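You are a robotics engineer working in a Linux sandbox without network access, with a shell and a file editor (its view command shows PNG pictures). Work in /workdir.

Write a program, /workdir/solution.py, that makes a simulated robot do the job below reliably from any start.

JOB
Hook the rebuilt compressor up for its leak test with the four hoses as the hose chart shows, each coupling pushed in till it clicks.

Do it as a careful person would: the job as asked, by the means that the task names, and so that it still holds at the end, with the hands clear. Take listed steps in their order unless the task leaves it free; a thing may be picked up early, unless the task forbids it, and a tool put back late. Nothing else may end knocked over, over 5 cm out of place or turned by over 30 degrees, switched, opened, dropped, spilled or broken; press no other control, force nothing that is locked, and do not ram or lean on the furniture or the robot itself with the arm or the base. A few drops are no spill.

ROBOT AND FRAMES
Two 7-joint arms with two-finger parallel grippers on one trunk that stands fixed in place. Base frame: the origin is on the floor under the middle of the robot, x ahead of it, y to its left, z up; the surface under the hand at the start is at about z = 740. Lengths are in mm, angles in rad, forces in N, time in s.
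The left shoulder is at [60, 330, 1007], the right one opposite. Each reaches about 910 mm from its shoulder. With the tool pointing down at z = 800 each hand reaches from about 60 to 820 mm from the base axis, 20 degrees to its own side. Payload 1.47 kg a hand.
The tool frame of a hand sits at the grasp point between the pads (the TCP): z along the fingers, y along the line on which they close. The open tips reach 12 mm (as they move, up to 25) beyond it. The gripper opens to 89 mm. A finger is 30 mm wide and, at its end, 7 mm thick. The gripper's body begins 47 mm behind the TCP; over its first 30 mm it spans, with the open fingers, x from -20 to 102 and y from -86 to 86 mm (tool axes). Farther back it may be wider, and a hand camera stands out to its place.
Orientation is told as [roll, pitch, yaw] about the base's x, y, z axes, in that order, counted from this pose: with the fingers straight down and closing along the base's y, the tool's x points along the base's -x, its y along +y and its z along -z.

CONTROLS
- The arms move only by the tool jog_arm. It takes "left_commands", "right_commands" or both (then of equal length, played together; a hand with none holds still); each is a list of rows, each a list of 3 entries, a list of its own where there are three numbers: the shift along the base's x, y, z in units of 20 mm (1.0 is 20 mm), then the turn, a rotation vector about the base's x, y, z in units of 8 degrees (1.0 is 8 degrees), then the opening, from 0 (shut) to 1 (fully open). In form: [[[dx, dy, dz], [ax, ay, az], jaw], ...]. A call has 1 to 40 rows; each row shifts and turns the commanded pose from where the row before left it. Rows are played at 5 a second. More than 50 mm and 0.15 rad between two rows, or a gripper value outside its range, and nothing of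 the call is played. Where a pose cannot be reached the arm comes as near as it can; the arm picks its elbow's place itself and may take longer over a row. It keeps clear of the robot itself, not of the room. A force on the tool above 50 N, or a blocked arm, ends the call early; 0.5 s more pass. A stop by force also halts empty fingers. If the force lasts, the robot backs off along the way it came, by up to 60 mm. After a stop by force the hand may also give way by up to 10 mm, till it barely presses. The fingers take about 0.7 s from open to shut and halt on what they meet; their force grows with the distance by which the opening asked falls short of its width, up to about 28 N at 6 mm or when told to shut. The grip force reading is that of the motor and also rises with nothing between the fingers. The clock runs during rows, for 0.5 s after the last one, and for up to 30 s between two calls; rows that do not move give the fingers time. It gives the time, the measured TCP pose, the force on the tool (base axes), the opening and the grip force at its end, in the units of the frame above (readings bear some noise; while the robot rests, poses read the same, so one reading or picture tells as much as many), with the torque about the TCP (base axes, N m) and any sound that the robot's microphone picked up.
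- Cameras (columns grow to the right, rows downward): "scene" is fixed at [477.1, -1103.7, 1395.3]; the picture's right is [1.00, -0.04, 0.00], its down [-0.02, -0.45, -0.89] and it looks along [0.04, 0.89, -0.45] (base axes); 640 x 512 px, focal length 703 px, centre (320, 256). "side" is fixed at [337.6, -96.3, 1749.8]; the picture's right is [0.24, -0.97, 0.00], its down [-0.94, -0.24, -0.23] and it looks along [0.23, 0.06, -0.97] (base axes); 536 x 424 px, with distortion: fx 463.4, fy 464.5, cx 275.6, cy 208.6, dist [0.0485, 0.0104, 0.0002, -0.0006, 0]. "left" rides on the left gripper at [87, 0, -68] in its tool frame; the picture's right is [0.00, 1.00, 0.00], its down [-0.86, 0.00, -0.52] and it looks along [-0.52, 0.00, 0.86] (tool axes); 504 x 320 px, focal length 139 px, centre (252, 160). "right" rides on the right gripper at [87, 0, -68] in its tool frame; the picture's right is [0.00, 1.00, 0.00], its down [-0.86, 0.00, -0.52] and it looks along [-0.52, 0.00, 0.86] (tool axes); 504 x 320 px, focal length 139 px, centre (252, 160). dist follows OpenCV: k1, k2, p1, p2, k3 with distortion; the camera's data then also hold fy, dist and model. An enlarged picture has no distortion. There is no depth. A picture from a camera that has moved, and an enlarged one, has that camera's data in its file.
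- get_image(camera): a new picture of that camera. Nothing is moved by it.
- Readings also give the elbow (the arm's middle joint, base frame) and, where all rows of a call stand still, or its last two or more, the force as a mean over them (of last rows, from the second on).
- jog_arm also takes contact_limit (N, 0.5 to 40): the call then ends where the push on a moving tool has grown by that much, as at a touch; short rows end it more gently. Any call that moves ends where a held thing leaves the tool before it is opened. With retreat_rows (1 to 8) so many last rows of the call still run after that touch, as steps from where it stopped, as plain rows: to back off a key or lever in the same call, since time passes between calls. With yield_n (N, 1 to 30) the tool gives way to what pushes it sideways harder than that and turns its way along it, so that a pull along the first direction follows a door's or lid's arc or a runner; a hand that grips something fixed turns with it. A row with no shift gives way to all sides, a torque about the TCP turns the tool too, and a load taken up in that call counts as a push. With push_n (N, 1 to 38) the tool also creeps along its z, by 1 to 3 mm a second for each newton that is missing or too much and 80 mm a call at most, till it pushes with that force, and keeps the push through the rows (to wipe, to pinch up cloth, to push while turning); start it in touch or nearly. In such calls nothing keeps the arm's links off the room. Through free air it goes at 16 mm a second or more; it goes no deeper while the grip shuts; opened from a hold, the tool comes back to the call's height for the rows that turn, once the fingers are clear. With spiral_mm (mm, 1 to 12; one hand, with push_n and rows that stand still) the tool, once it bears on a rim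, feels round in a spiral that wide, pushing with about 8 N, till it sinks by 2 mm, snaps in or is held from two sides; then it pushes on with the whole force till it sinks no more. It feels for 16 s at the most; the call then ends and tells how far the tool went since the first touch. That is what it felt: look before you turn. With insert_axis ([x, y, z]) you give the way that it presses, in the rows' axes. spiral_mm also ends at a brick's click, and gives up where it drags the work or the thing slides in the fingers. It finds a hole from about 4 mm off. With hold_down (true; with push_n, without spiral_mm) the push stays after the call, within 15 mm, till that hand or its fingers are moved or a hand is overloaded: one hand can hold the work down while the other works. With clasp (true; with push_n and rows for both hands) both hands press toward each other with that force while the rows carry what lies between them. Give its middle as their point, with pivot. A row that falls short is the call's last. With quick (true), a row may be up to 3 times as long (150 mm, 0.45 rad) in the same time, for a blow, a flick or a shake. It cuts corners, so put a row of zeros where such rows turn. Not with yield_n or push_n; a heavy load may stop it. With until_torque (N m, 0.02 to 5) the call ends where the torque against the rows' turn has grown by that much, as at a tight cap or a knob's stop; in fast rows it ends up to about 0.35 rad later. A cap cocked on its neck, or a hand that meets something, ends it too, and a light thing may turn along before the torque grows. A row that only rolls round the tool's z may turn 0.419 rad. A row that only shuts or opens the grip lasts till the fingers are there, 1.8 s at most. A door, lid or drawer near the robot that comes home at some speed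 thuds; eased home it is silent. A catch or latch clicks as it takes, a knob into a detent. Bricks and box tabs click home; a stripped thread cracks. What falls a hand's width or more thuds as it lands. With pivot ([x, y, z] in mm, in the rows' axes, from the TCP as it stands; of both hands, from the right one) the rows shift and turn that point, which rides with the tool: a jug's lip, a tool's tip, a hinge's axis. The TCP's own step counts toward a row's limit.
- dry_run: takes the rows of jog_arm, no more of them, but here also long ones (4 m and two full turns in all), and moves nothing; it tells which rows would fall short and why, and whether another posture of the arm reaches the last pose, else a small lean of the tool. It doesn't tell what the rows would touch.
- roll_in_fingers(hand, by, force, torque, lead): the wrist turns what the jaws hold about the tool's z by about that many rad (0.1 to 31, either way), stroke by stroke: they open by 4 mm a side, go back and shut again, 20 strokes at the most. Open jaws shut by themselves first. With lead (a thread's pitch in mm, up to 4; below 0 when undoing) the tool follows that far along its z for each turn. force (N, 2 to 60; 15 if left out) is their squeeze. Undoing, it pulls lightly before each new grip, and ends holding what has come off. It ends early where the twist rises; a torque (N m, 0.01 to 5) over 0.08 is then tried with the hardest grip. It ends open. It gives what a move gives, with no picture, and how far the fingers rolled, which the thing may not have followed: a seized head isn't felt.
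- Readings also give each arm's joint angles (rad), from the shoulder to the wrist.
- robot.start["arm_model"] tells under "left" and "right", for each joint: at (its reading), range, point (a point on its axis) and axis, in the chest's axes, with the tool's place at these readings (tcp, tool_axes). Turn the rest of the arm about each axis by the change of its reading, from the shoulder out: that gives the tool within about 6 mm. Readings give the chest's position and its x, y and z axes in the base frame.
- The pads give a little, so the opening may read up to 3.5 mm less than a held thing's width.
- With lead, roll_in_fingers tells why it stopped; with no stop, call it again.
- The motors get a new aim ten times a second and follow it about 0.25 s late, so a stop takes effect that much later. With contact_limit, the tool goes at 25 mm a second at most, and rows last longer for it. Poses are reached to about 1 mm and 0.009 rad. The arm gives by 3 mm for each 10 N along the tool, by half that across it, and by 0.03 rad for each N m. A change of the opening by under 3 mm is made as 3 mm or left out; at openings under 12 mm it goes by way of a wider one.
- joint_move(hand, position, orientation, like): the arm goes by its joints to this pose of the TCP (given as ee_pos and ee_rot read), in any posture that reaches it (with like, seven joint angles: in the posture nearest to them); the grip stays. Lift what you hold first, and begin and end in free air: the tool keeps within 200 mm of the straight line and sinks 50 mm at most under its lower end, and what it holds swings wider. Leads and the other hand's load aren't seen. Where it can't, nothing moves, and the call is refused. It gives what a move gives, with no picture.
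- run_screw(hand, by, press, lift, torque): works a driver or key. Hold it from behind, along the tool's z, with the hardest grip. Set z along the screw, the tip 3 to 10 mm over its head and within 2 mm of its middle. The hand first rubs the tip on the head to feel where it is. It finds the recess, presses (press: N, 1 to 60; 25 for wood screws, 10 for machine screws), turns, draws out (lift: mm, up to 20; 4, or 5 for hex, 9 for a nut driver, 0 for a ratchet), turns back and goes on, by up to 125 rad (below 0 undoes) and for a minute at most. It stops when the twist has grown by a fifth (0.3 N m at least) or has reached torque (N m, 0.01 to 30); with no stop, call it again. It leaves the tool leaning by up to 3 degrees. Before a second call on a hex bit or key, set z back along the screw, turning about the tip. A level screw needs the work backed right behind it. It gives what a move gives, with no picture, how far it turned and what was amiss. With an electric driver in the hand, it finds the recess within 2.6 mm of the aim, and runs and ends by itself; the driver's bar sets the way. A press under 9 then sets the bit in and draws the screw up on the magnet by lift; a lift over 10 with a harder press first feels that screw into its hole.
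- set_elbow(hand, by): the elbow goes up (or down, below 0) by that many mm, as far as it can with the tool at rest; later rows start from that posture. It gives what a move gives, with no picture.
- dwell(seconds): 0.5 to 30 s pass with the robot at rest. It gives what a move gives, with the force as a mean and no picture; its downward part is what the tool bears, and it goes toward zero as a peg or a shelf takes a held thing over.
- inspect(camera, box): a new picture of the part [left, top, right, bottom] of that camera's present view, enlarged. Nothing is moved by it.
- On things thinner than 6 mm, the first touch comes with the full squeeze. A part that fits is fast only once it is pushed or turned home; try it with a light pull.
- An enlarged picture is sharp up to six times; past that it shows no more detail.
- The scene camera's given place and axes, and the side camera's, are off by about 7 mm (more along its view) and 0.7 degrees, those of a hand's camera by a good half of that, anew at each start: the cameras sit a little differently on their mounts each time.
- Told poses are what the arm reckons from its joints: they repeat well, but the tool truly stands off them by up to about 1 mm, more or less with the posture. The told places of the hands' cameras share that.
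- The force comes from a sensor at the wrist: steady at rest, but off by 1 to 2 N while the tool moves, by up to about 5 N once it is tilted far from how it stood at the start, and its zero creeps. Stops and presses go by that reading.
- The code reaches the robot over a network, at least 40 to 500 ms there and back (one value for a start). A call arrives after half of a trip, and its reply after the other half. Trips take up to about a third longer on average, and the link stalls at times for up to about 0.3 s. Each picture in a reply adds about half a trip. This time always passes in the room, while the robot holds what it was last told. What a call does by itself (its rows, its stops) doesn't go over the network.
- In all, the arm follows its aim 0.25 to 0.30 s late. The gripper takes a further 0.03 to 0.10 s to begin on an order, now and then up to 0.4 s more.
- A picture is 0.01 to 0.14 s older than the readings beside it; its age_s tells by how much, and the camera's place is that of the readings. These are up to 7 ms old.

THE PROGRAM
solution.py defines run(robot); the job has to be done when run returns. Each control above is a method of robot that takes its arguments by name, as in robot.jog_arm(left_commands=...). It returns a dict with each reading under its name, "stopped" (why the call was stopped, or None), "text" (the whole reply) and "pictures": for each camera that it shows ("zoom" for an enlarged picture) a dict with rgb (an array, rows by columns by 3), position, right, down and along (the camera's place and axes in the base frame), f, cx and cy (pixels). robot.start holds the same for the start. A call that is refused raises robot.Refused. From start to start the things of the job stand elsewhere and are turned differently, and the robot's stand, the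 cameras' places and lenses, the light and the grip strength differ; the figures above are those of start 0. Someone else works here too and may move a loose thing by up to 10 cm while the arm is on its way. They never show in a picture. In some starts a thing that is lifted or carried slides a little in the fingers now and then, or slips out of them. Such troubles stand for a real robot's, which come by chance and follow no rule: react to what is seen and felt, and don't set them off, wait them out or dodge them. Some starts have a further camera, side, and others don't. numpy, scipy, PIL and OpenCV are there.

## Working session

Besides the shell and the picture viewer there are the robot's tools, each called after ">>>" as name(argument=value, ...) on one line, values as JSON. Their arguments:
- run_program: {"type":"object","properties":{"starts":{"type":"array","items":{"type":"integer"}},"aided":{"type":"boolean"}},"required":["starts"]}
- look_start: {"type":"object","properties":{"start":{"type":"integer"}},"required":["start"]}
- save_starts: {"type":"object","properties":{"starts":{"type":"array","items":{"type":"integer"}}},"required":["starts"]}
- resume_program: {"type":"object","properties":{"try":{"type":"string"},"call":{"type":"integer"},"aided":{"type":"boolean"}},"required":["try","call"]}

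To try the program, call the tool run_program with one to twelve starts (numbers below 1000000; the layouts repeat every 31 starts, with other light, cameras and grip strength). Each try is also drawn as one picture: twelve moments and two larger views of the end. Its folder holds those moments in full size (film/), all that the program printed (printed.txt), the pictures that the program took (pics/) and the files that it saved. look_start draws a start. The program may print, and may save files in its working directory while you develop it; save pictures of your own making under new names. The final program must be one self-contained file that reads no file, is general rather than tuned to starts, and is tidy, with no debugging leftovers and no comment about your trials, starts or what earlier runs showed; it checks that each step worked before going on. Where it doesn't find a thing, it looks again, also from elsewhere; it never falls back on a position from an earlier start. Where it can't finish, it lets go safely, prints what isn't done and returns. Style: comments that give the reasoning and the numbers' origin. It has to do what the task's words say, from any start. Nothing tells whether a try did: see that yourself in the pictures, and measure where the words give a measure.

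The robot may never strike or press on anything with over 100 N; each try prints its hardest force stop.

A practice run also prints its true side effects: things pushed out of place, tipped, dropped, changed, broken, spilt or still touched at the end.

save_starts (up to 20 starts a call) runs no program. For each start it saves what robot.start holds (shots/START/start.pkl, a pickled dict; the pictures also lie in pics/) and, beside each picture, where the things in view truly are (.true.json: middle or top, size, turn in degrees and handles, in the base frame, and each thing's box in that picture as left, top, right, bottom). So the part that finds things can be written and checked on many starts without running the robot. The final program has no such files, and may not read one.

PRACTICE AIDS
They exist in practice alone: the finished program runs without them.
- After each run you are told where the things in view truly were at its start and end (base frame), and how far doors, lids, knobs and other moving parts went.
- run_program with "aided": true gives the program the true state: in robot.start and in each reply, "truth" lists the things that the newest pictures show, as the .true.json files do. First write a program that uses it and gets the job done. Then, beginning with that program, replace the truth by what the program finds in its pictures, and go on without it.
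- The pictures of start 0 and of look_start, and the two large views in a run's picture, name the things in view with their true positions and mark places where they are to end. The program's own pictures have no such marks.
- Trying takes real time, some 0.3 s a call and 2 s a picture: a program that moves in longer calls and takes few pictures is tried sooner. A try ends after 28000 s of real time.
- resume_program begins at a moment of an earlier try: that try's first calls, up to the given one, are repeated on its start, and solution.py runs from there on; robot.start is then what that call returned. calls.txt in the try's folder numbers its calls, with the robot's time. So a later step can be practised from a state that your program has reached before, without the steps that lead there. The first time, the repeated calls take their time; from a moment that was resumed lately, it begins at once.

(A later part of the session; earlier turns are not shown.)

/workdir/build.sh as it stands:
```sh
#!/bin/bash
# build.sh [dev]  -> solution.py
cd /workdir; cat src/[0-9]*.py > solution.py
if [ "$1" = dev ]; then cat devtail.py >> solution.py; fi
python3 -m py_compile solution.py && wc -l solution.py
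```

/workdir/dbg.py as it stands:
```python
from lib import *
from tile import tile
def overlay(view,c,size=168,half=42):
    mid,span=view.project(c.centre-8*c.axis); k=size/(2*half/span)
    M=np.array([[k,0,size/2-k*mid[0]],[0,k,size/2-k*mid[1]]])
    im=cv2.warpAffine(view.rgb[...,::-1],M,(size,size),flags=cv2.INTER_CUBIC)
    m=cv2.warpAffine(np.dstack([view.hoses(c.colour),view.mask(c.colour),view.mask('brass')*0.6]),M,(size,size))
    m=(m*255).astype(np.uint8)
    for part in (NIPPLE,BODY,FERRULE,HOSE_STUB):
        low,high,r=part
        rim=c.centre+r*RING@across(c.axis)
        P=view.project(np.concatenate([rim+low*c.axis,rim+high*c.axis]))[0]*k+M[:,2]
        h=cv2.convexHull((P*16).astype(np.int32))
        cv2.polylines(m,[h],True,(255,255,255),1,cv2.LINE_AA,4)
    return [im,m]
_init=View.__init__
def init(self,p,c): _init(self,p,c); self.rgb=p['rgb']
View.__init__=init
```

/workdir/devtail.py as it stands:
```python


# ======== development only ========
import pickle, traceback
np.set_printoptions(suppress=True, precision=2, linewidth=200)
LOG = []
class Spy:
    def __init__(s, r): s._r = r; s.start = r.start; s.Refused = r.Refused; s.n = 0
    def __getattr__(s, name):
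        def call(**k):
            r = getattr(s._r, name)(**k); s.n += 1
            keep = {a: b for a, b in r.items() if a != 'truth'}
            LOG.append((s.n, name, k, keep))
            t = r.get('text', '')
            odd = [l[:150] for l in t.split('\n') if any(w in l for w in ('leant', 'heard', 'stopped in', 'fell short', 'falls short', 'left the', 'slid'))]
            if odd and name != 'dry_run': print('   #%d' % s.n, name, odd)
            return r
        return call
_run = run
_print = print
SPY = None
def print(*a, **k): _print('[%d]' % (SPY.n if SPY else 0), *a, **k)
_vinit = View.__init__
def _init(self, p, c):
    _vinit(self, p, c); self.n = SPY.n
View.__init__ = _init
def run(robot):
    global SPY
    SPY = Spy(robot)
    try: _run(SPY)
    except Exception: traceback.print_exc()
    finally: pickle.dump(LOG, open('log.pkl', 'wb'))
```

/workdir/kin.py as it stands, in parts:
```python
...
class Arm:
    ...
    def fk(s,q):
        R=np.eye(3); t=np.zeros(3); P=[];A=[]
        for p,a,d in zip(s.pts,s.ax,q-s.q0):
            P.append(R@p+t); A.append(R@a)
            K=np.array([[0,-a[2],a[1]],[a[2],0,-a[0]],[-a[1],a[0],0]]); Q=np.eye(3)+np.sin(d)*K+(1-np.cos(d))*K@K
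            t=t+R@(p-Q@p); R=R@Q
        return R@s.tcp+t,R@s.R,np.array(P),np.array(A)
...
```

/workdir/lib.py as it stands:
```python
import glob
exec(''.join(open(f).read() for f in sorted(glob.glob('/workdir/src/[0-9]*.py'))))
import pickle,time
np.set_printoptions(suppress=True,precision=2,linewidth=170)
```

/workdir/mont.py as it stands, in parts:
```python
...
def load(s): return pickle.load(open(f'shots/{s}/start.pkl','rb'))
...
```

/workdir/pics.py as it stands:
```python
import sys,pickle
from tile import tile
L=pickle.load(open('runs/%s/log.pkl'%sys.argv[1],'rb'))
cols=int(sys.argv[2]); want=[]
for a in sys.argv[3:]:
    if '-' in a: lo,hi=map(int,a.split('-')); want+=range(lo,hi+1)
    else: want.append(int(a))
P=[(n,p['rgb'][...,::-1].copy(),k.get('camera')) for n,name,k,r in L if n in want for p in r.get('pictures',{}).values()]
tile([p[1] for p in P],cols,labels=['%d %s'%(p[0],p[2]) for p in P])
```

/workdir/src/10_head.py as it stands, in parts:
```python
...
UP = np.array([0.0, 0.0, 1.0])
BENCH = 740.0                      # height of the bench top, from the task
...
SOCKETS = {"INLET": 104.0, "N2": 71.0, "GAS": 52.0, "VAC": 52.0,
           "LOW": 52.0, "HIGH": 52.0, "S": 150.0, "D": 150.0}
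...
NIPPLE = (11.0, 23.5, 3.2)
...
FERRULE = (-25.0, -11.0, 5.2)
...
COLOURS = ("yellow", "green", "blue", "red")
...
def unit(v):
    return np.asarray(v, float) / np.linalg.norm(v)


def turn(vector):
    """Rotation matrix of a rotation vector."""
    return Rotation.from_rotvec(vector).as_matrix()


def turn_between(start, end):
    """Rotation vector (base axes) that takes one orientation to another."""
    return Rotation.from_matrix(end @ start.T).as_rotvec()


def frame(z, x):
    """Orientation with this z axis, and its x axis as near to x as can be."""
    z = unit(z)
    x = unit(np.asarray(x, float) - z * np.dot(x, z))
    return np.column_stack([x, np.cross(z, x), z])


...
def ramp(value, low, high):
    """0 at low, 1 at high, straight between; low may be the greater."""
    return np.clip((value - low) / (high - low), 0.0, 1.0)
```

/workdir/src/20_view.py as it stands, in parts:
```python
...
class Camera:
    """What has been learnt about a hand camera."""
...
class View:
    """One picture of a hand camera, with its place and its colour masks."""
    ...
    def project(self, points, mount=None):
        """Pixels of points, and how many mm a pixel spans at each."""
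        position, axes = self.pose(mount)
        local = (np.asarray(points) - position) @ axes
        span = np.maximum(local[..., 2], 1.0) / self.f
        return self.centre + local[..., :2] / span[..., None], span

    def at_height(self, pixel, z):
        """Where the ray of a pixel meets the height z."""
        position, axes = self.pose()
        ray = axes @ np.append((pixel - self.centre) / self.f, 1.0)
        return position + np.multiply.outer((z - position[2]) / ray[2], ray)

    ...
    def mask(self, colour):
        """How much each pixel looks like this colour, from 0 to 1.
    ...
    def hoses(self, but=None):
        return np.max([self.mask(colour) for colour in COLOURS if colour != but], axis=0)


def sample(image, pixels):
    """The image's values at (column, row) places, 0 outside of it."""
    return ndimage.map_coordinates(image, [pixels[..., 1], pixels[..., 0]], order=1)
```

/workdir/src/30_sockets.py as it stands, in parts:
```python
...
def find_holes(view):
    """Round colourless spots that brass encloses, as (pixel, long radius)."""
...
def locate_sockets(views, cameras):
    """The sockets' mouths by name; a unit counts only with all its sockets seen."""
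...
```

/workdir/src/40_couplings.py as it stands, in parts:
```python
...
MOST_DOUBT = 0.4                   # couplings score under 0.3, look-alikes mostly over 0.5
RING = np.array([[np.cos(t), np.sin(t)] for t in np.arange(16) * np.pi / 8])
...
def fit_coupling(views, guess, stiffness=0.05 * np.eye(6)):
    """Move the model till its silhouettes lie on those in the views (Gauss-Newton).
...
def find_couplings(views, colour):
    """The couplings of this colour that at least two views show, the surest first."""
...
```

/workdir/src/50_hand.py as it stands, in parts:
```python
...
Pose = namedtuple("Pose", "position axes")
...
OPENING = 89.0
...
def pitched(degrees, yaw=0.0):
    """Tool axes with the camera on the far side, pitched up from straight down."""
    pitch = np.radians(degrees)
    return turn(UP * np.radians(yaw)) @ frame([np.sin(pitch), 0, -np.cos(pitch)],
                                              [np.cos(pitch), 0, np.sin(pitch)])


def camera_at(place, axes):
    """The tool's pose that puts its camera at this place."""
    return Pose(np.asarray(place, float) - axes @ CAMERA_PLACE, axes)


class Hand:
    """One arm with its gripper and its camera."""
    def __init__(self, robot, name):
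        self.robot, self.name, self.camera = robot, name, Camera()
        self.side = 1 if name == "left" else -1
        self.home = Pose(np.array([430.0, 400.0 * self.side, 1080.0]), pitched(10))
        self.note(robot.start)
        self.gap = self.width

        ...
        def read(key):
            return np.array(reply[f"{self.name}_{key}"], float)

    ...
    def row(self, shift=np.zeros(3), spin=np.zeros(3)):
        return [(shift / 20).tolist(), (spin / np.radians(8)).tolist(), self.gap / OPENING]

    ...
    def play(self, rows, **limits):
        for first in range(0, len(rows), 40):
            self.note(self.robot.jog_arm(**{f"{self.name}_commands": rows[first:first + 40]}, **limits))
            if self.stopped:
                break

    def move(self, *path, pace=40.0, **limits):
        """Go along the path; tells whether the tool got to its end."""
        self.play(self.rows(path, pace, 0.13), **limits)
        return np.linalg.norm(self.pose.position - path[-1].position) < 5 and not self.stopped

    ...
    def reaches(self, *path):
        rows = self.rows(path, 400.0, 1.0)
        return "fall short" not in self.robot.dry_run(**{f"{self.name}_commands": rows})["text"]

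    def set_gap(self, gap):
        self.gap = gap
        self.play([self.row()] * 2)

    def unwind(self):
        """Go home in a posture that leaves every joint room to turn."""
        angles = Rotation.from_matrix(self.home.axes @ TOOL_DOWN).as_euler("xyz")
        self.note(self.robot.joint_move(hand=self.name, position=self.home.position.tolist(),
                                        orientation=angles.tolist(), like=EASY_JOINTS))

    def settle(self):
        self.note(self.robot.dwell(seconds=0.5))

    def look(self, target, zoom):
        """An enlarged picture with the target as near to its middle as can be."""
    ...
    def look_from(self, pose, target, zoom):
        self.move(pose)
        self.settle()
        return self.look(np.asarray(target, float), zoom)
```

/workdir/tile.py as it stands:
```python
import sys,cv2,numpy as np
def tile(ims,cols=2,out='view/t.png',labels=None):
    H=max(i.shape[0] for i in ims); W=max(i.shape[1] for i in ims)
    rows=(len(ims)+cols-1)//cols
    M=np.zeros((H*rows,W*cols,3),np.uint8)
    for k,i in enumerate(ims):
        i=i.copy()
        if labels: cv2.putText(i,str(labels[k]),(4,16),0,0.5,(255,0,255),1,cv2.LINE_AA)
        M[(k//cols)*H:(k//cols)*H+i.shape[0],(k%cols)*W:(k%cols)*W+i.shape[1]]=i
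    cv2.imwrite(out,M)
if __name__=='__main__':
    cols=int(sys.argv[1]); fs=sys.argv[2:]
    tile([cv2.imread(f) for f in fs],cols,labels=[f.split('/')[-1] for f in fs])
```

```bash
cd /workdir && cat > t_grip.py <<'E'
from dbg import *
G=pickle.load(open('runs/013_start0/g.pkl','rb')); ims=[]
for k,((p,R),z,q) in enumerate(G):
    v=View(z,Camera()); im=cv2.resize(z['rgb'][...,::-1],None,fx=2,fy=2,interpolation=cv2.INTER_CUBIC)
    e=R[:,0] if k==0 else R[:,1]
    for a in range(-100,141,20):
        A,B=v.project(np.array([p+a*e+25*R[:,2],p+a*e-300*R[:,2]]))[0]*2
        cv2.line(im,tuple(A.astype(int)),tuple(B.astype(int)),(255,0,255) if a%100==0 else (200,200,0),1); cv2.putText(im,str(a),tuple((A+[-12,16]).astype(int)),0,0.35,(0,0,255))
    for b in range(20,-301,-20):
        A,B=v.project(np.array([p-100*e+b*R[:,2],p+140*e+b*R[:,2]]))[0]*2
        cv2.line(im,tuple(A.astype(int)),tuple(B.astype(int)),(255,0,255) if b%100==0 else (200,200,0),1); cv2.putText(im,str(b),tuple((A+[-30,4]).astype(int)),0,0.35,(0,0,255))
    ims.append(im[:,200:850])
tile(ims,2)
E
python3 t_grip.py
```

```text
(no output)
```

View /workdir/view/t.png

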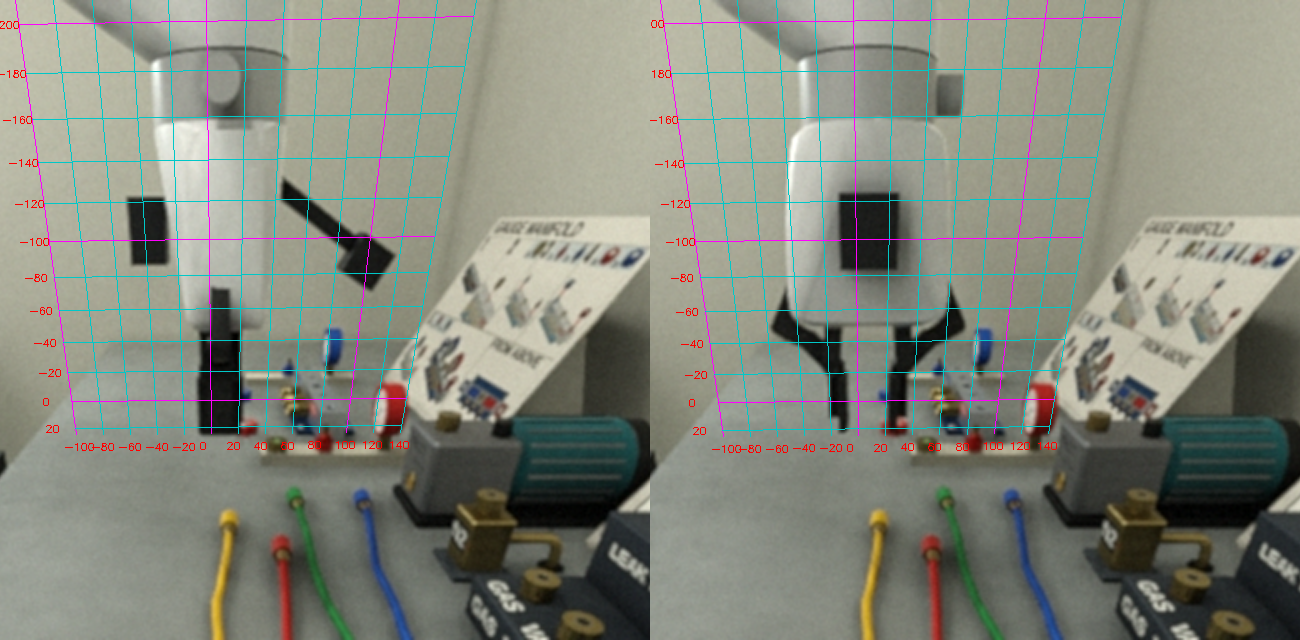

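```bash
cd /workdir && cat > joints.py <<'E'
import sys,pickle,numpy as np
from kin import Arm
np.set_printoptions(suppress=True,precision=2,linewidth=200)
L=pickle.load(open('runs/%s/log.pkl'%sys.argv[1],'rb'))
st=pickle.load(open('shots/%d/start.pkl'%(int(sys.argv[1].split('start')[1])%31),'rb'))
A={h:Arm(st,h) for h in('left','right')}
lo,hi=(int(sys.argv[2]),int(sys.argv[3])) if len(sys.argv)>2 else (0,1e9)
last={}
for n,name,k,r in L:
    if name not in('jog_arm','joint_move') or not lo<=n<=hi: continue
    h='left' if 'left_commands' in k or k.get('hand')=='left' else 'right'
    p=np.array(r[h+'_ee_pos'])
    if h in last and np.linalg.norm(p-last[h])<50 and name!='joint_move': continue
    last[h]=p; q=np.array(r[h+'_joint angles']); P=A[h].fk(q)[2]
    print(n,name[:3],h[0],'%.0f'%r['clock'],p.round(),q,'elb',np.round(r[h+'_elbow']),'j6',P[5].round())
E
python3 joints.py 012_start0 40 285 | grep -v -E " 1022\. *\]| 10[0-9][0-9]\.\] \[.*xx"; ls -la --time-style=full-iso runs/012_start0 | head -8
```

```text
40 jog r 61 [ 429. -400. 1080.] [ 0.58 -0.62 -0.58  2.22 -0.34  1.29  0.12] elb [ -37. -428. 1271.] j6 [ 312. -411. 1309.]
41 jog l 63 [ 474.  340. 1041.] [ 0.53 -0.48 -0.47  2.31 -0.28  1.02  0.2 ] elb [  -8.  397. 1289.] j6 [ 339.  354. 1261.]
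44 jog l 67 [ 472.  115. 1041.] [ 0.66 -0.22 -0.11  2.13 -0.19  1.02  0.64] elb [  53.  343. 1304.] j6 [ 349.  159. 1264.]
47 jog l 71 [ 430.  400. 1081.] [ 0.51 -0.6  -0.54  2.22 -0.31  1.28  0.08] elb [ -38.  416. 1275.] j6 [ 311.  408. 1310.]
48 jog r 72 [ 474. -339. 1042.] [ 0.62 -0.5  -0.54  2.3  -0.33  1.04  0.24] elb [  -6. -410. 1286.] j6 [ 340. -356. 1262.]
51 jog r 76 [ 473. -114. 1042.] [ 0.8  -0.23 -0.23  2.13 -0.23  1.02  0.66] elb [  58. -350. 1304.] j6 [ 351. -160. 1264.]
54 jog r 80 [ 430. -400. 1080.] [ 0.6  -0.63 -0.59  2.21 -0.36  1.3   0.14] elb [ -36. -431. 1270.] j6 [ 312. -411. 1310.]
55 jog l 83 [536. 255. 935.] [ 0.85  0.13 -0.64  2.01 -0.13  1.08 -1.26] elb [ 137.  290. 1292.] j6 [ 464.  228. 1181.]
58 jog l 86 [445. 262. 875.] [ 0.86 -0.11 -0.6   2.42 -0.31  0.89 -1.06] elb [  90.  341. 1303.] j6 [ 378.  251. 1124.]
61 jog l 89 [535. 278. 811.] [ 0.81  0.36 -0.65  2.16  0.05  0.74 -1.4 ] elb [ 182.  249. 1267.] j6 [ 463.  242. 1057.]
69 jog l 103 [655. 170. 872.] [ 1.7   1.61 -1.37  2.09  2.98  0.41 -1.36] elb [ 73.  33. 985.] j6 [413.  97. 921.]
84 jog l 122 [545. 169. 868.] [ 2.09  1.64 -1.29  2.42  2.96  0.37 -1.21] elb [-42.  52. 973.] j6 [300.  98. 909.]
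85 jog l 126 [ 473.  340. 1042.] [ 2.07  0.69 -2.33  2.29  0.62  1.16 -0.51] elb [  18.  172. 1256.] j6 [ 344.  302. 1263.]
88 jog l 130 [ 473.  116. 1041.] [ 2.16  0.81 -2.01  2.08  0.74  1.25 -0.07] elb [ -11.  140. 1224.] j6 [ 337.  111. 1260.]
91 jog l 135 [ 430.  399. 1080.] [ 2.06  0.64 -2.51  2.2   0.46  1.35 -0.59] elb [  20.  190. 1267.] j6 [ 325.  357. 1313.]
92 jog r 136 [ 474. -340. 1041.] [ 0.65 -0.51 -0.56  2.3  -0.34  1.04  0.25] elb [  -6. -415. 1284.] j6 [ 340. -359. 1262.]
95 jog r 139 [ 472. -114. 1042.] [ 0.81 -0.23 -0.24  2.12 -0.23  1.03  0.67] elb [  58. -351. 1304.] j6 [ 350. -160. 1265.]
98 jog r 143 [ 430. -400. 1080.] [ 0.62 -0.64 -0.61  2.21 -0.37  1.3   0.14] elb [ -36. -435. 1268.] j6 [ 312. -412. 1310.]
99 jog r 146 [ 521. -185.  917.] [ 1.64 -0.64 -1.48  2.45 -0.24  0.41 -0.86] elb [ 125. -496. 1245.] j6 [ 390. -328. 1087.]
102 jog r 149 [ 454. -115.  869.] [ 1.78 -0.52 -1.5   2.68 -0.2   0.1  -0.74] elb [ 141. -458. 1263.] j6 [ 326. -266. 1035.]
105 jog r 152 [ 552. -118.  816.] [ 2.34 -0.67 -2.08  2.34 -0.21  0.1  -0.87] elb [ 233. -443. 1221.] j6 [ 422. -262.  987.]
113 jog r 165 [656.  74. 854.] [ 3.02 -1.29 -1.94  1.79 -2.69  1.47  1.98] elb [ 351. -317. 1069.] j6 [426.   4. 946.]
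132 jog r 194 [ 429. -400. 1081.] [ 2.04 -1.72 -0.51  2.06 -1.3   2.45  0.95] elb [ 216. -584. 1010.] j6 [ 342. -465. 1315.]
133 jog l 196 [ 473.  342. 1042.] [ 2.11  0.66 -2.35  2.29  0.58  1.14 -0.49] elb [  16.  183. 1262.] j6 [ 344.  306. 1263.]
136 jog l 199 [ 473.  116. 1042.] [ 2.19  0.79 -2.02  2.08  0.71  1.23 -0.04] elb [ -13.  146. 1229.] j6 [ 335.  111. 1261.]
139 jog l 204 [ 430.  398. 1080.] [ 2.1   0.63 -2.53  2.2   0.44  1.34 -0.58] elb [  16.  196. 1269.] j6 [ 324.  357. 1313.]
140 jog r 205 [ 473. -339. 1041.] [ 2.12 -1.78 -0.65  2.17 -1.48  2.33  1.  ] elb [ 240. -566.  988.] j6 [ 369. -400. 1269.]
143 jog r 208 [ 473. -114. 1042.] [ 2.59 -1.53 -0.85  2.   -1.5   2.18  1.4 ] elb [ 329. -449. 1053.] j6 [ 397. -188. 1278.]
146 jog r 212 [ 429. -400. 1080.] [ 2.07 -1.73 -0.49  2.06 -1.32  2.48  0.96] elb [ 224. -579. 1005.] j6 [ 344. -464. 1315.]
147 jog l 216 [461. 196. 935.] [ 2.33  0.19 -1.97  2.21  0.    1.06 -1.26] elb [  70.  270. 1298.] j6 [ 387.  176. 1182.]
150 jog l 219 [370. 212. 876.] [ 2.61  0.49 -2.16  2.59  0.28  0.92 -1.41] elb [ -15.  235. 1279.] j6 [ 294.  181. 1120.]
153 jog l 222 [461. 219. 812.] [ 2.33 -0.34 -1.98  2.35 -0.68  0.85 -0.77] elb [ 175.  381. 1277.] j6 [ 409.  229. 1064.]
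161 jog l 235 [655. 284. 906.] [ 1.47  1.01 -1.35  2.29  3.06  0.67 -2.08] elb [ 137.   82. 1152.] j6 [ 425.  219. 1005.]
178 jog l 260 [ 430.  400. 1078.] [ 1.72  0.84 -2.34  2.18  0.68  1.5  -0.79] elb [  69.  133. 1230.] j6 [ 336.  345. 1312.]
179 jog l 261 [ 473.  339. 1040.] [ 1.78  0.92 -2.21  2.25  0.86  1.36 -0.71] elb [  57.  112. 1210.] j6 [ 354.  291. 1264.]
182 jog l 264 [ 472.  114. 1042.] [ 1.99  1.11 -2.05  2.05  0.99  1.48 -0.22] elb [   1.   81. 1159.] j6 [ 337.   96. 1261.]
185 jog l 269 [ 430.  399. 1080.] [ 1.75  0.82 -2.36  2.18  0.66  1.48 -0.77] elb [  62.  138. 1234.] j6 [ 333.  347. 1314.]
186 jog r 270 [ 474. -339. 1042.] [ 2.12 -1.77 -0.64  2.17 -1.48  2.33  1.  ] elb [ 242. -565.  989.] j6 [ 371. -400. 1271.]
189 jog r 274 [ 474. -115. 1042.] [ 2.59 -1.54 -0.84  2.   -1.51  2.18  1.4 ] elb [ 329. -450. 1051.] j6 [ 396. -189. 1277.]
192 jog r 278 [ 430. -400. 1080.] [ 2.08 -1.73 -0.49  2.06 -1.32  2.49  0.96] elb [ 226. -577. 1006.] j6 [ 345. -463. 1315.]
193 jog r 282 [ 490. -103.  936.] [ 2.69 -1.61 -1.06  1.8  -1.49  2.21  0.  ] elb [ 344. -418. 1021.] j6 [ 482. -143. 1191.]
196 jog r 286 [402. -92. 878.] [ 2.56 -1.65 -1.2   2.14 -1.4   2.06  0.21] elb [ 332. -451. 1004.] j6 [ 409. -133. 1132.]
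199 jog r 290 [ 486. -119.  813.] [ 2.5  -1.71 -1.34  2.   -1.6   1.97 -0.03] elb [ 324. -464.  979.] j6 [ 476. -160. 1067.]
207 jog r 303 [653.  26. 851.] [ 2.79 -1.46 -1.82  1.96 -2.88  1.52  1.84] elb [ 353. -382. 1027.] j6 [421. -50. 935.]
224 jog r 329 [ 432. -399. 1080.] [ 2.07 -1.72 -0.51  2.06 -1.32  2.48  0.96] elb [ 224. -579. 1008.] j6 [ 346. -460. 1315.]
225 jog l 330 [ 473.  340. 1041.] [ 1.81  0.89 -2.21  2.25  0.83  1.33 -0.69] elb [  52.  118. 1216.] j6 [ 353.  292. 1265.]
228 jog l 335 [ 473.  117. 1043.] [ 2.    1.07 -2.05  2.05  0.96  1.45 -0.22] elb [  -0.   87. 1168.] j6 [ 338.  101. 1262.]
231 jog l 339 [ 430.  399. 1080.] [ 1.79  0.8  -2.38  2.19  0.64  1.46 -0.75] elb [  55.  144. 1239.] j6 [ 331.  348. 1313.]
232 jog r 341 [ 472. -342. 1042.] [ 2.11 -1.79 -0.64  2.17 -1.48  2.33  0.99] elb [ 239. -567.  984.] j6 [ 368. -407. 1269.]
235 jog r 345 [ 472. -115. 1042.] [ 2.59 -1.53 -0.85  2.   -1.5   2.18  1.4 ] elb [ 329. -450. 1053.] j6 [ 395. -188. 1278.]
238 jog r 349 [ 430. -400. 1079.] [ 2.07 -1.73 -0.5   2.06 -1.32  2.48  0.95] elb [ 224. -578. 1006.] j6 [ 345. -462. 1315.]
239 jog r 352 [ 570. -138.  931.] [ 2.81 -1.56 -1.1   1.5  -1.72  2.33 -0.37] elb [ 352. -379. 1034.] j6 [ 544. -128. 1187.]
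242 jog r 355 [ 478. -148.  873.] [ 2.6  -1.67 -1.19  1.94 -1.57  2.27 -0.1 ] elb [ 337. -440.  997.] j6 [ 470. -144. 1130.]
245 jog r 358 [ 566. -176.  811.] [ 2.6  -1.7  -1.31  1.73 -1.77  2.14 -0.36] elb [ 336. -438.  982.] j6 [ 541. -166. 1068.]
253 jog r 371 [ 655. -275.  951.] [ 1.78 -1.61 -1.57  2.4  -2.85  1.07  1.39] elb [ 173. -605.  996.] j6 [ 413. -349. 1003.]
271 jog r 397 [ 432. -399. 1079.] [ 1.61 -1.39 -0.77  2.1  -1.07  1.99  0.77] elb [ 107. -610. 1096.] j6 [ 334. -452. 1313.]
272 jog l 400 [ 472.  341. 1042.] [ 1.84  0.86 -2.23  2.26  0.81  1.31 -0.66] elb [  47.  125. 1222.] j6 [ 352.  294. 1265.]
275 jog l 403 [ 473.  114. 1042.] [ 2.02  1.05 -2.04  2.05  0.94  1.43 -0.2 ] elb [  -2.   92. 1174.] j6 [ 337.   99. 1262.]
278 jog l 408 [ 430.  398. 1080.] [ 1.82  0.78 -2.39  2.19  0.62  1.45 -0.74] elb [  50.  148. 1242.] j6 [ 330.  348. 1313.]
279 jog r 410 [ 472. -341. 1041.] [ 1.7  -1.39 -0.89  2.2  -1.2   1.82  0.89] elb [ 137. -605. 1092.] j6 [ 362. -399. 1268.]
282 jog r 414 [ 473. -116. 1042.] [ 2.24 -1.06 -1.07  2.02 -1.14  1.67  1.28] elb [ 247. -492. 1172.] j6 [ 389. -188. 1276.]
285 jog r 418 [ 430. -398. 1080.] [ 1.63 -1.41 -0.76  2.1  -1.08  2.02  0.79] elb [ 114. -611. 1090.] j6 [ 335. -452. 1313.]
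total 30676
drwxr-xr-x  4 agent agent     4096 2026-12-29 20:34:24.094281863 +0000 .
drwxr-xr-x 26 agent agent     4096 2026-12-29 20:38:07.374290024 +0000 ..
-rw-r--r--  1 agent agent     5405 1970-01-01 00:00:00.000000000 +0000 calls.txt
drwxr-xr-x  2 agent agent     4096 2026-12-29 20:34:24.070281862 +0000 film
-rw-r--r--  1 agent agent  1368001 1970-01-01 00:00:00.000000000 +0000 film.png
-rw-r--r--  1 agent agent 29976539 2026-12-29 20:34:12.902281454 +0000 log.pkl
drwxr-xr-x  2 agent agent     4096 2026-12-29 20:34:10.809355259 +0000 pics
```

```bash
cd /workdir
cat > src/55_grasps.py <<'E'

# ---------------------------------------------------------------- grasps

Grip = namedtuple("Grip", "approach lean gap")

FINGER_CORNER = np.array([-15.0, 0.0, 24.5])   # of nearly shut fingers, on the nipple's side
FINGER_THICK = 7.0


def box_points(x, y, z):
    """Points about 12 mm apart that fill a box."""
    lines = [np.linspace(low, high, int((high - low) / 12) + 2) for low, high in (x, y, z)]
    return np.stack(np.meshgrid(*lines), -1).reshape(-1, 3)


# The hand in tool axes, measured in pictures of it: fingers, their links, the
# body, the box at its back and the camera.
HAND_POINTS = np.concatenate([
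    box_points((-15, 15), (-22, 22), (-20, 24)), box_points((-8, 8), (-63, 63), (-70, -38)),
    box_points((-30, 30), (-50, 50), (-190, -50)), box_points((-53, -36), (-15, 15), (-122, -88)),
    box_points((36, 108), (-16, 16), (-125, -68))])
# The wrist's middle joint lies 76 mm off the tool's axis, on any side, and is 45 mm thick.
WRIST_POINTS = np.column_stack([121 * RING, np.full(len(RING), -267.0)])

# What stands on the bench, as boxes (socket, x range, y range, height) from that socket's foot.
UNITS = (("INLET", (-28, 190), (-46, 46), 10), ("INLET", (-27, 62), (-36, 36), 91),
         ("INLET", (62, 190), (-45, 45), 115), ("INLET", (-13, 13), (-13, 13), 104),
         ("N2", (-22, 22), (-22, 22), 6), ("N2", (-16, 85), (-16, 16), 71),
         ("GAS", (-30, 85), (-176, 26), 38), ("GAS", (-13, 13), (-163, 13), 52),
         ("GAS", (45, 85), (-176, 26), 95), ("S", (-20, 170), (-100, 52), 10),
         ("S", (-22, 170), (-84, 36), 135), ("S", (-13, 13), (-61, 13), 150))


def clearance(points, boxes):
    """How far the points keep from the boxes, at the least."""
    return min(np.maximum(low - points, points - high).max(axis=1).min() for low, high in boxes)


def grasp_pose(coupling, grip, bench):
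    """The tool's pose for a grip, and how far past the coupling's axis the fingers reach.

    The camera is on the hose's side and the tool leans that way: once the
    coupling stands upright, the camera is on top and the wrist well over the
    bench.  The fingers stop 2 mm short of the body's end, to clear the socket.
    """
    axis = coupling.axis
    approach = frame(axis, grip.approach)[:, 0]
    axes = frame(approach * np.cos(grip.lean) + axis * np.sin(grip.lean), -axis)
    position = coupling.centre + 9.0 * axis - axes @ FINGER_CORNER
    lowest = (position + 24.5 * axes[:, 2])[2] - np.abs(axes[2, :2]) @ [15.0, grip.gap / 2 + FINGER_THICK]
    depth = min(2.0, (lowest - bench - 0.5) / max(-approach[2], 0.05))
    return Pose(position + depth * approach, axes), depth


def backed_off(pose, by):
    return Pose(pose.position - by * pose.axes[:, 2], pose.axes)


def in_tool(coupling, pose):
    return coupling._replace(centre=(coupling.centre - pose.position) @ pose.axes,
                             axis=coupling.axis @ pose.axes)


def in_base(held, pose):
    return held._replace(centre=pose.position + pose.axes @ held.centre, axis=pose.axes @ held.axis)


def upright(held, tip):
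    """The tool's pose that stands a held coupling on its nipple at this place.

    The tool points away from the robot, and 11 degrees down at the least for the wrist's sake.
    """
    lean = max(np.arctan2(held.axis[2], -held.axis[0]), np.radians(11))
    axes = pitched(90 - np.degrees(lean))
    return Pose(tip - axes @ (held.centre + NIPPLE[1] * held.axis), axes)


def crowding(pose, gap, coupling, others, views):
    """The share of the fingertips' room that other hoses and couplings take up."""
    side = np.arange(9.0, gap / 2 + FINGER_THICK + 2.1, 2.0)
    grid = np.meshgrid(np.linspace(-16, 16, 9), np.concatenate([side, -side]), [24.0, 17.0])
    points = pose.position + np.stack(grid, -1).reshape(-1, 3) @ pose.axes.T
    # A hose can only be where every view that shows the place has one.
    taken, shown = np.ones(len(points), bool), np.zeros(len(points), bool)
    for view in views:
        pixels = view.project(points)[0]
        shows = view.shows(pixels)
        taken &= (sample(view.hoses(but=coupling.colour), pixels) > 0.5) | ~shows
        shown |= shows
    taken &= shown
    for other in others:           # their ferrules and nipples have no colour
        along = np.clip((points - other.centre) @ other.axis, FERRULE[0], NIPPLE[1])
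        taken |= np.linalg.norm(points - other.centre - np.outer(along, other.axis), axis=1) < 5.5
    return taken.mean()


def lies_under(views, colour):
    """Whether another hose cuts this one into pieces in any view."""
    for view in views:
        pieces, _ = ndimage.label(view.mask(colour) > 0.3, np.ones((3, 3)))
        touched = np.unique(pieces[ndimage.binary_dilation(view.hoses(but=colour) > 0.5, iterations=3)])
        boxes = ndimage.find_objects(pieces)
        span = (view.told_position[2] - BENCH) / view.f
        lengths = [span * max(s.stop - s.start for s in boxes[label - 1]) for label in touched if label]
        if sum(length > 35 for length in lengths) > 1:       # longer than a coupling's body
            return True
    return False
E
cat > src/60_job.py <<'E'

# ---------------------------------------------------------------- the job

SEATED = 12.0          # a body's middle over its socket's mouth, once it has snapped in
MOST_PUSH = 41.0       # push fits take up to 35 N; the robot stops at 50
GIVE = 0.65            # mm that the level hand yields to 1 N from below
BLOCKED = 100.0        # a grasp that costs this much would hit something

Plan = namedtuple("Plan", "cost coupling grip socket")


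class Job:
    def __init__(self, robot):
        self.hands = [Hand(robot, "left"), Hand(robot, "right")]
        self.middle = np.array([700.0, 0.0, BENCH])    # of the panel; a guess until it is seen
        self.sockets, self.chart = {}, {}
        self.plugged = set()
        self.misses = []                               # where grasps have failed

    # ------------------------------------------------------------ looking

    def tour(self, stations):
        """Pictures from both hands; stations(side) lists (target, camera's offset, axes, zoom)."""
        views = []
        for hand in self.hands:
            for target, offset, axes, zoom in stations(hand.side):
                views.append(hand.look_from(camera_at(target + offset, axes), target, zoom))
            hand.move(hand.home)
        return views

    def find_sockets(self):
        def stations(side):
            outer = self.middle + ([0, 270, 90] if side > 0 else [0, -280, 150])
            panel = self.middle + [0, 20, 52]
            return [(outer, [-30, 40 * side, 270], pitched(25), 2.2),
                    (outer, [-170, 0, 230], pitched(45), 2.2),
                    (outer, [-60, -90 * side, 250], pitched(25), 2.2),
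                    (panel, [-30, 0, 270], pitched(25), 2.2),
                    (panel, [-60, -60 * side, 250], pitched(10, -70 * side), 2.2),
                    (panel, [-180, 30 * side, 230], pitched(50), 2.2),
                    (panel + [200, 0, 90], [-380, 30 * side, 140], pitched(50), 1.8)]

        views = self.tour(stations)
        self.sockets = locate_sockets(views, [hand.camera for hand in self.hands])
        print({k: v.round(1).tolist() for k, v in self.sockets.items()})
        self.middle = (self.sockets["VAC"] + self.sockets["LOW"]) / 2
        self.middle[2] = np.mean([mouth[2] - SOCKETS[name] for name, mouth in self.sockets.items()])
        self.chart = {"green": ("N2", "GAS"), "yellow": ("INLET", "VAC"), "red": ("HIGH", "D"), "blue": ("LOW", "S")}

    def survey(self):
        def stations(side):
            return [(self.middle + [-135, 150 * side, 0], [-125, 0, 340], pitched(30), 2.0),
                    (self.middle + [-135, 360 * side, 0], [-85, 0, 360], pitched(25), 2.0)]

        return self.tour(stations)

    def is_seated(self, coupling):
        return any(np.linalg.norm(coupling.centre - self.sockets[name] - SEATED * UP) < 12
                   for name in self.plugged)

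    # ------------------------------------------------------------ planning

    def unit_boxes(self):
        return [(np.append(self.sockets[name][:2] + [x[0], y[0]], 0.0),
                 np.append(self.sockets[name][:2] + [x[1], y[1]], self.middle[2] + height))
                for name, x, y, height in UNITS]

    def grips(self, coupling, others, views):
        """(cost, grip) for the ways to take a coupling."""
        boxes = self.unit_boxes()
        risers = [(self.sockets[name] - [10, 10, 0], self.sockets[name] + [10, 10, 200])
                  for name in self.plugged]
        down = frame(coupling.axis, -UP)[:, 0]
        for roll, lean, gap in itertools.product(range(-160, 180, 20), (15, 25, 35), (28.0, 22.0)):
            grip = Grip(turn(coupling.axis * np.radians(roll)) @ down, np.radians(lean), gap)
            pose, depth = grasp_pose(coupling, grip, self.middle[2])
            wrist = pose.position + WRIST_POINTS @ pose.axes.T
            if depth < -3.0 or wrist[:, 2].min() < self.middle[2] + 25:
                continue
            points = pose.position + HAND_POINTS @ pose.axes.T
            room = clearance(np.concatenate([points, wrist]), boxes)
            crowd = crowding(pose, gap, coupling, others, views)
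            cost = (3 * np.linalg.norm(turn_between(pose.axes, pitched(90 - lean)))
                    + 0.15 * (lean - 15) + 0.5 * (2 - depth) + 0.3 * (28 - gap)
                    + 10 * ramp(room, 25, 2) + BLOCKED * (room < 2) + 2 * max(-room, 0)
                    + 1500 * crowd + 15 * ramp(clearance(points, boxes + risers), 5, -5))
            yield cost, grip

    def plans(self, views):
        """What could be plugged in next, the cheapest first."""
        loose = [coupling for colour in COLOURS for coupling in find_couplings(views, colour)
                 if not self.is_seated(coupling)]
        print("loose", [(c.colour, c.centre.round().tolist(), c.axis.round(1).tolist()) for c in loose])
        plans = []
        for colour, names in self.chart.items():
            free = [name for name in names if name not in self.plugged]
            ends = [coupling for coupling in loose if coupling.colour == colour][:len(free)]
            under = bool(ends) and lies_under(views, colour)
            for coupling in ends:
                # The hose runs off to one side: its left end goes to the left socket.
                left = (coupling.centre[1] > np.mean([end.centre[1] for end in ends])
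                        if len(ends) == 2 else coupling.axis[1] > 0)
                socket = free[0 if left else -1]
                cost = 30.0 * under
                if len(free) == 2:
                    # Finish a hose before the next; begin at the lower socket,
                    # which leaves the free end lying on the bench.
                    cost += 45 + 0.15 * (SOCKETS[socket] - min(SOCKETS[name] for name in free))
                    # A short arch is best made before a long one passes over its sockets.
                    cost += 0.05 * abs(self.sockets[names[0]][1] - self.sockets[names[1]][1])
                cost += 25 * sum(np.linalg.norm(coupling.centre - miss) < 20 for miss in self.misses)
                others = [other for other in loose if other is not coupling]
                grips = sorted(self.grips(coupling, others, views), key=lambda pair: pair[0])
                plans += [Plan(cost + extra, coupling, grip, socket) for extra, grip in grips[:12]]
                print("  ", colour, socket, "under" * under, round(cost), [round(g[0]) for g in grips[:3]])
        return sorted(plans, key=lambda plan: plan.cost)

    def way_to(self, hand, grasp):
        """Over the grasp at the height of home, then down to a view from aside and one from near."""
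        aside = grasp.axes[:, 1] * np.sign(grasp.axes[:, 1] @ [-1.0, 0.3 * hand.side, 1.0])
        side = Pose(grasp.position - 110 * grasp.axes[:, 2] + 90 * aside, grasp.axes)
        over = Pose(np.array([min(side.position[0], self.middle[0] - 180), side.position[1], 1050.0]),
                    grasp.axes)
        return over, side, backed_off(grasp, 45)

    def way_from(self, grasp, held, socket):
        """Up, then upright before the socket, then over it."""
        mouth = self.sockets[socket]
        return (Pose(grasp.position + 60 * UP, grasp.axes),
                upright(held, mouth + [-90, 0, 55]), upright(held, mouth + 27 * UP))

    def choose_hand(self, plan):
        """A hand that reaches the whole way, the nearer one if both do."""
        grasp, _ = grasp_pose(plan.coupling, plan.grip, self.middle[2])
        held, mouth = in_tool(plan.coupling, grasp), self.sockets[plan.socket]
        for hand in sorted(self.hands, key=lambda hand: -hand.side * (grasp.position[1] + mouth[1])):
            if hand.reaches(*self.way_to(hand, grasp), grasp, *self.way_from(grasp, held, plan.socket),
                            upright(held, mouth - 25 * UP)):
                return hand
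        return None

    # ------------------------------------------------------------ handling

    def pick(self, hand, plan):
        """Take the coupling; returns it in tool axes, or None."""
        coupling, bench = plan.coupling, self.middle[2]
        over, side, near = self.way_to(hand, grasp_pose(coupling, plan.grip, bench)[0])
        hand.gap = plan.grip.gap
        hand.move(over)
        views = [hand.look_from(pose, coupling.centre, 4.0) for pose in (side, near)]
        coupling, doubts = fit_coupling(views, coupling)
        print("pick", hand.name, plan.socket, round(plan.cost), plan.grip, coupling.centre - plan.coupling.centre, coupling.axis, doubts)
        if doubts.max() > 1.5 * MOST_DOUBT or np.linalg.norm(coupling.centre - plan.coupling.centre) > 10:
            return None            # it has been moved, or is hidden
        grasp, _ = grasp_pose(coupling, plan.grip, bench)
        hand.move(backed_off(grasp, 25))
        hand.move(grasp, pace=5, contact_limit=10)
        short = np.linalg.norm(hand.pose.position - grasp.position)
        if short < 4:
            hand.set_gap(0.0)
        print("width", hand.width, hand.force, hand.pose.position - grasp.position)
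        if short >= 4 or not hand.holds():
            hand.set_gap(plan.grip.gap)
            return None
        held = in_tool(coupling, hand.pose)
        # The fingers centre what they hold.
        return held._replace(centre=held.centre * [1, 0, 1], axis=unit(held.axis * [1, 0, 1]))

    def measure(self, hand, held, socket):
        """From one picture: the coupling in the fingers, and the socket's mouth.

        What the camera's place is off by cancels between the two.
        """
        hand.settle()
        guess, mouth = in_base(held, hand.pose), self.sockets[socket]
        view = hand.look(guess.centre, 4.0)
        coupling, doubts = fit_coupling([view], guess, np.eye(6))
        holes = [view.at_height(pixel, mouth[2]) for pixel, _ in find_holes(view)]
        hole = min(holes, key=lambda hole: np.linalg.norm(hole - mouth), default=mouth)
        seen = in_tool(coupling, hand.pose)
        print("held", held.centre, held.axis, "seen", seen.centre, seen.axis, doubts, "hole", hole - mouth)
        return seen, hole if np.linalg.norm(hole - mouth) < 3 else mouth

    def push(self, hand, held, mouth):
        """Push the coupling down in short steps and ease off again; True if it snapped."""
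        hand.settle()
        zero, snapped = hand.force, False
        load, height = np.zeros(3), np.inf
        trace = []
        # In the hole the body is 18 mm over the mouth by 17 N; on the rim it stays at 23.
        while not (snapped or load[2] > MOST_PUSH or height < 5 or load[2] > 17 and height > 20.7):
            # Going with the side force keeps the nipple from binding.
            hand.play([hand.row(0.05 * load * [1, 1, 0] - UP)] * 3)
            load, height = hand.force - zero, in_base(held, hand.pose).centre[2] - mouth[2]
            snapped = "snap" in hand.text
            trace.append("%.1f/%.0f" % (height, load[2]))
            if hand.stopped:
                break
        print("push", " ".join(trace), load, snapped)
        # Stop short of a pull: 5 N may be enough to draw the coupling out again.
        for _ in range(4):
            if load[2] > 5:
                hand.play([hand.row((0.15 * load * [1, 1, 0] + 0.9 * GIVE * (load[2] - 2) * UP) / 5)] * 5)
                load = hand.force - zero
        print("eased", in_base(held, hand.pose).centre - mouth, load)
        return snapped

    def plug(self, hand, held, socket):
        """Carry the coupling to its socket and push it home; True if it snapped."""
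        *way, hover = self.way_from(hand.pose, held, socket)
        hand.move(*way, hover, pace=20, contact_limit=15)
        # The camera looks along the fingers, so what it may misjudge lies that way.
        for shift in (0.0, 2.5, -2.5, 5.0, -5.0):
            if not hand.holds() or np.linalg.norm(hand.pose.position - hover.position) > 10:
                return False
            seen, mouth = self.measure(hand, held, socket)
            hand.move(upright(seen, mouth + [shift, 0, 3.5]), pace=8)
            if self.push(hand, seen, mouth):
                return True
            hand.shift(25 * UP, pace=8)
            hand.move(hover, pace=8)
        return False

    def lay_down(self, hand, held):
        """Put a coupling that would not go in back on the bench, before the sockets."""
        place = np.array([self.middle[0] - 170, hand.pose.position[1], hand.pose.position[2]])
        hand.move(Pose(place, hand.pose.axes), Pose(place, pitched(25)), pace=20, contact_limit=15)
        hand.shift((self.middle[2] + 12 - in_base(held, hand.pose).centre[2]) * UP, pace=10, contact_limit=6)

    def leave(self, hand):
        """Let go and go home: back along the fingers, then up before the hoses' arches."""
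        hand.set_gap(32.0)
        back = backed_off(hand.pose, 110)
        hand.move(back, pace=15, contact_limit=12)
        over = np.array([hand.home.position[0], back.position[1], hand.home.position[2]])
        hand.gap = OPENING
        hand.move(Pose(over, back.axes), hand.home)
        hand.unwind()

    def step(self):
        for plan in self.plans(self.survey()):
            hand = self.choose_hand(plan)
            if hand:
                break
            print("out of reach", plan.socket, round(plan.cost))
        else:
            return False
        held = self.pick(hand, plan)
        if held is None:
            self.misses.append(plan.coupling.centre)
        elif self.plug(hand, held, plan.socket):
            self.plugged.add(plan.socket)
        elif hand.holds():
            self.lay_down(hand, held)
        self.leave(hand)
        return True


def run(robot):
    job = Job(robot)
    for hand in job.hands:
        hand.unwind()
    job.find_sockets()
    for _ in range(14):
        print("=====")
        if len(job.plugged) == len(SOCKETS) or not job.step():
            break
    print("RESULT", len(job.plugged), sorted(set(SOCKETS) - job.plugged))
E
python3 - <<'E'
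s=open('src/50_hand.py').read()
s=s.replace('''    def unwind(self):''','''    def holds(self):
        """Whether the fingers are shut on something as thick as a coupling's body."""
        return self.gap == 0 and 13.5 < self.width < 19.5

    def unwind(self):''')
s=s.replace("400.0 * self.side","420.0 * self.side")
open('src/50_hand.py','w').write(s)
s=open('src/20_view.py').read()
s=s.replace('''        return np.max([self.mask(colour) for colour in COLOURS if colour != but], axis=0)''','''        """How much each pixel looks like any hose, but for that of one colour."""
        if ("hoses", but) not in self.masks:
            self.masks["hoses", but] = np.max([self.mask(c) for c in COLOURS if c != but], axis=0)
        return self.masks["hoses", but]''')
open('src/20_view.py','w').write(s)
E
./build.sh dev
```

```text
924 solution.py
```

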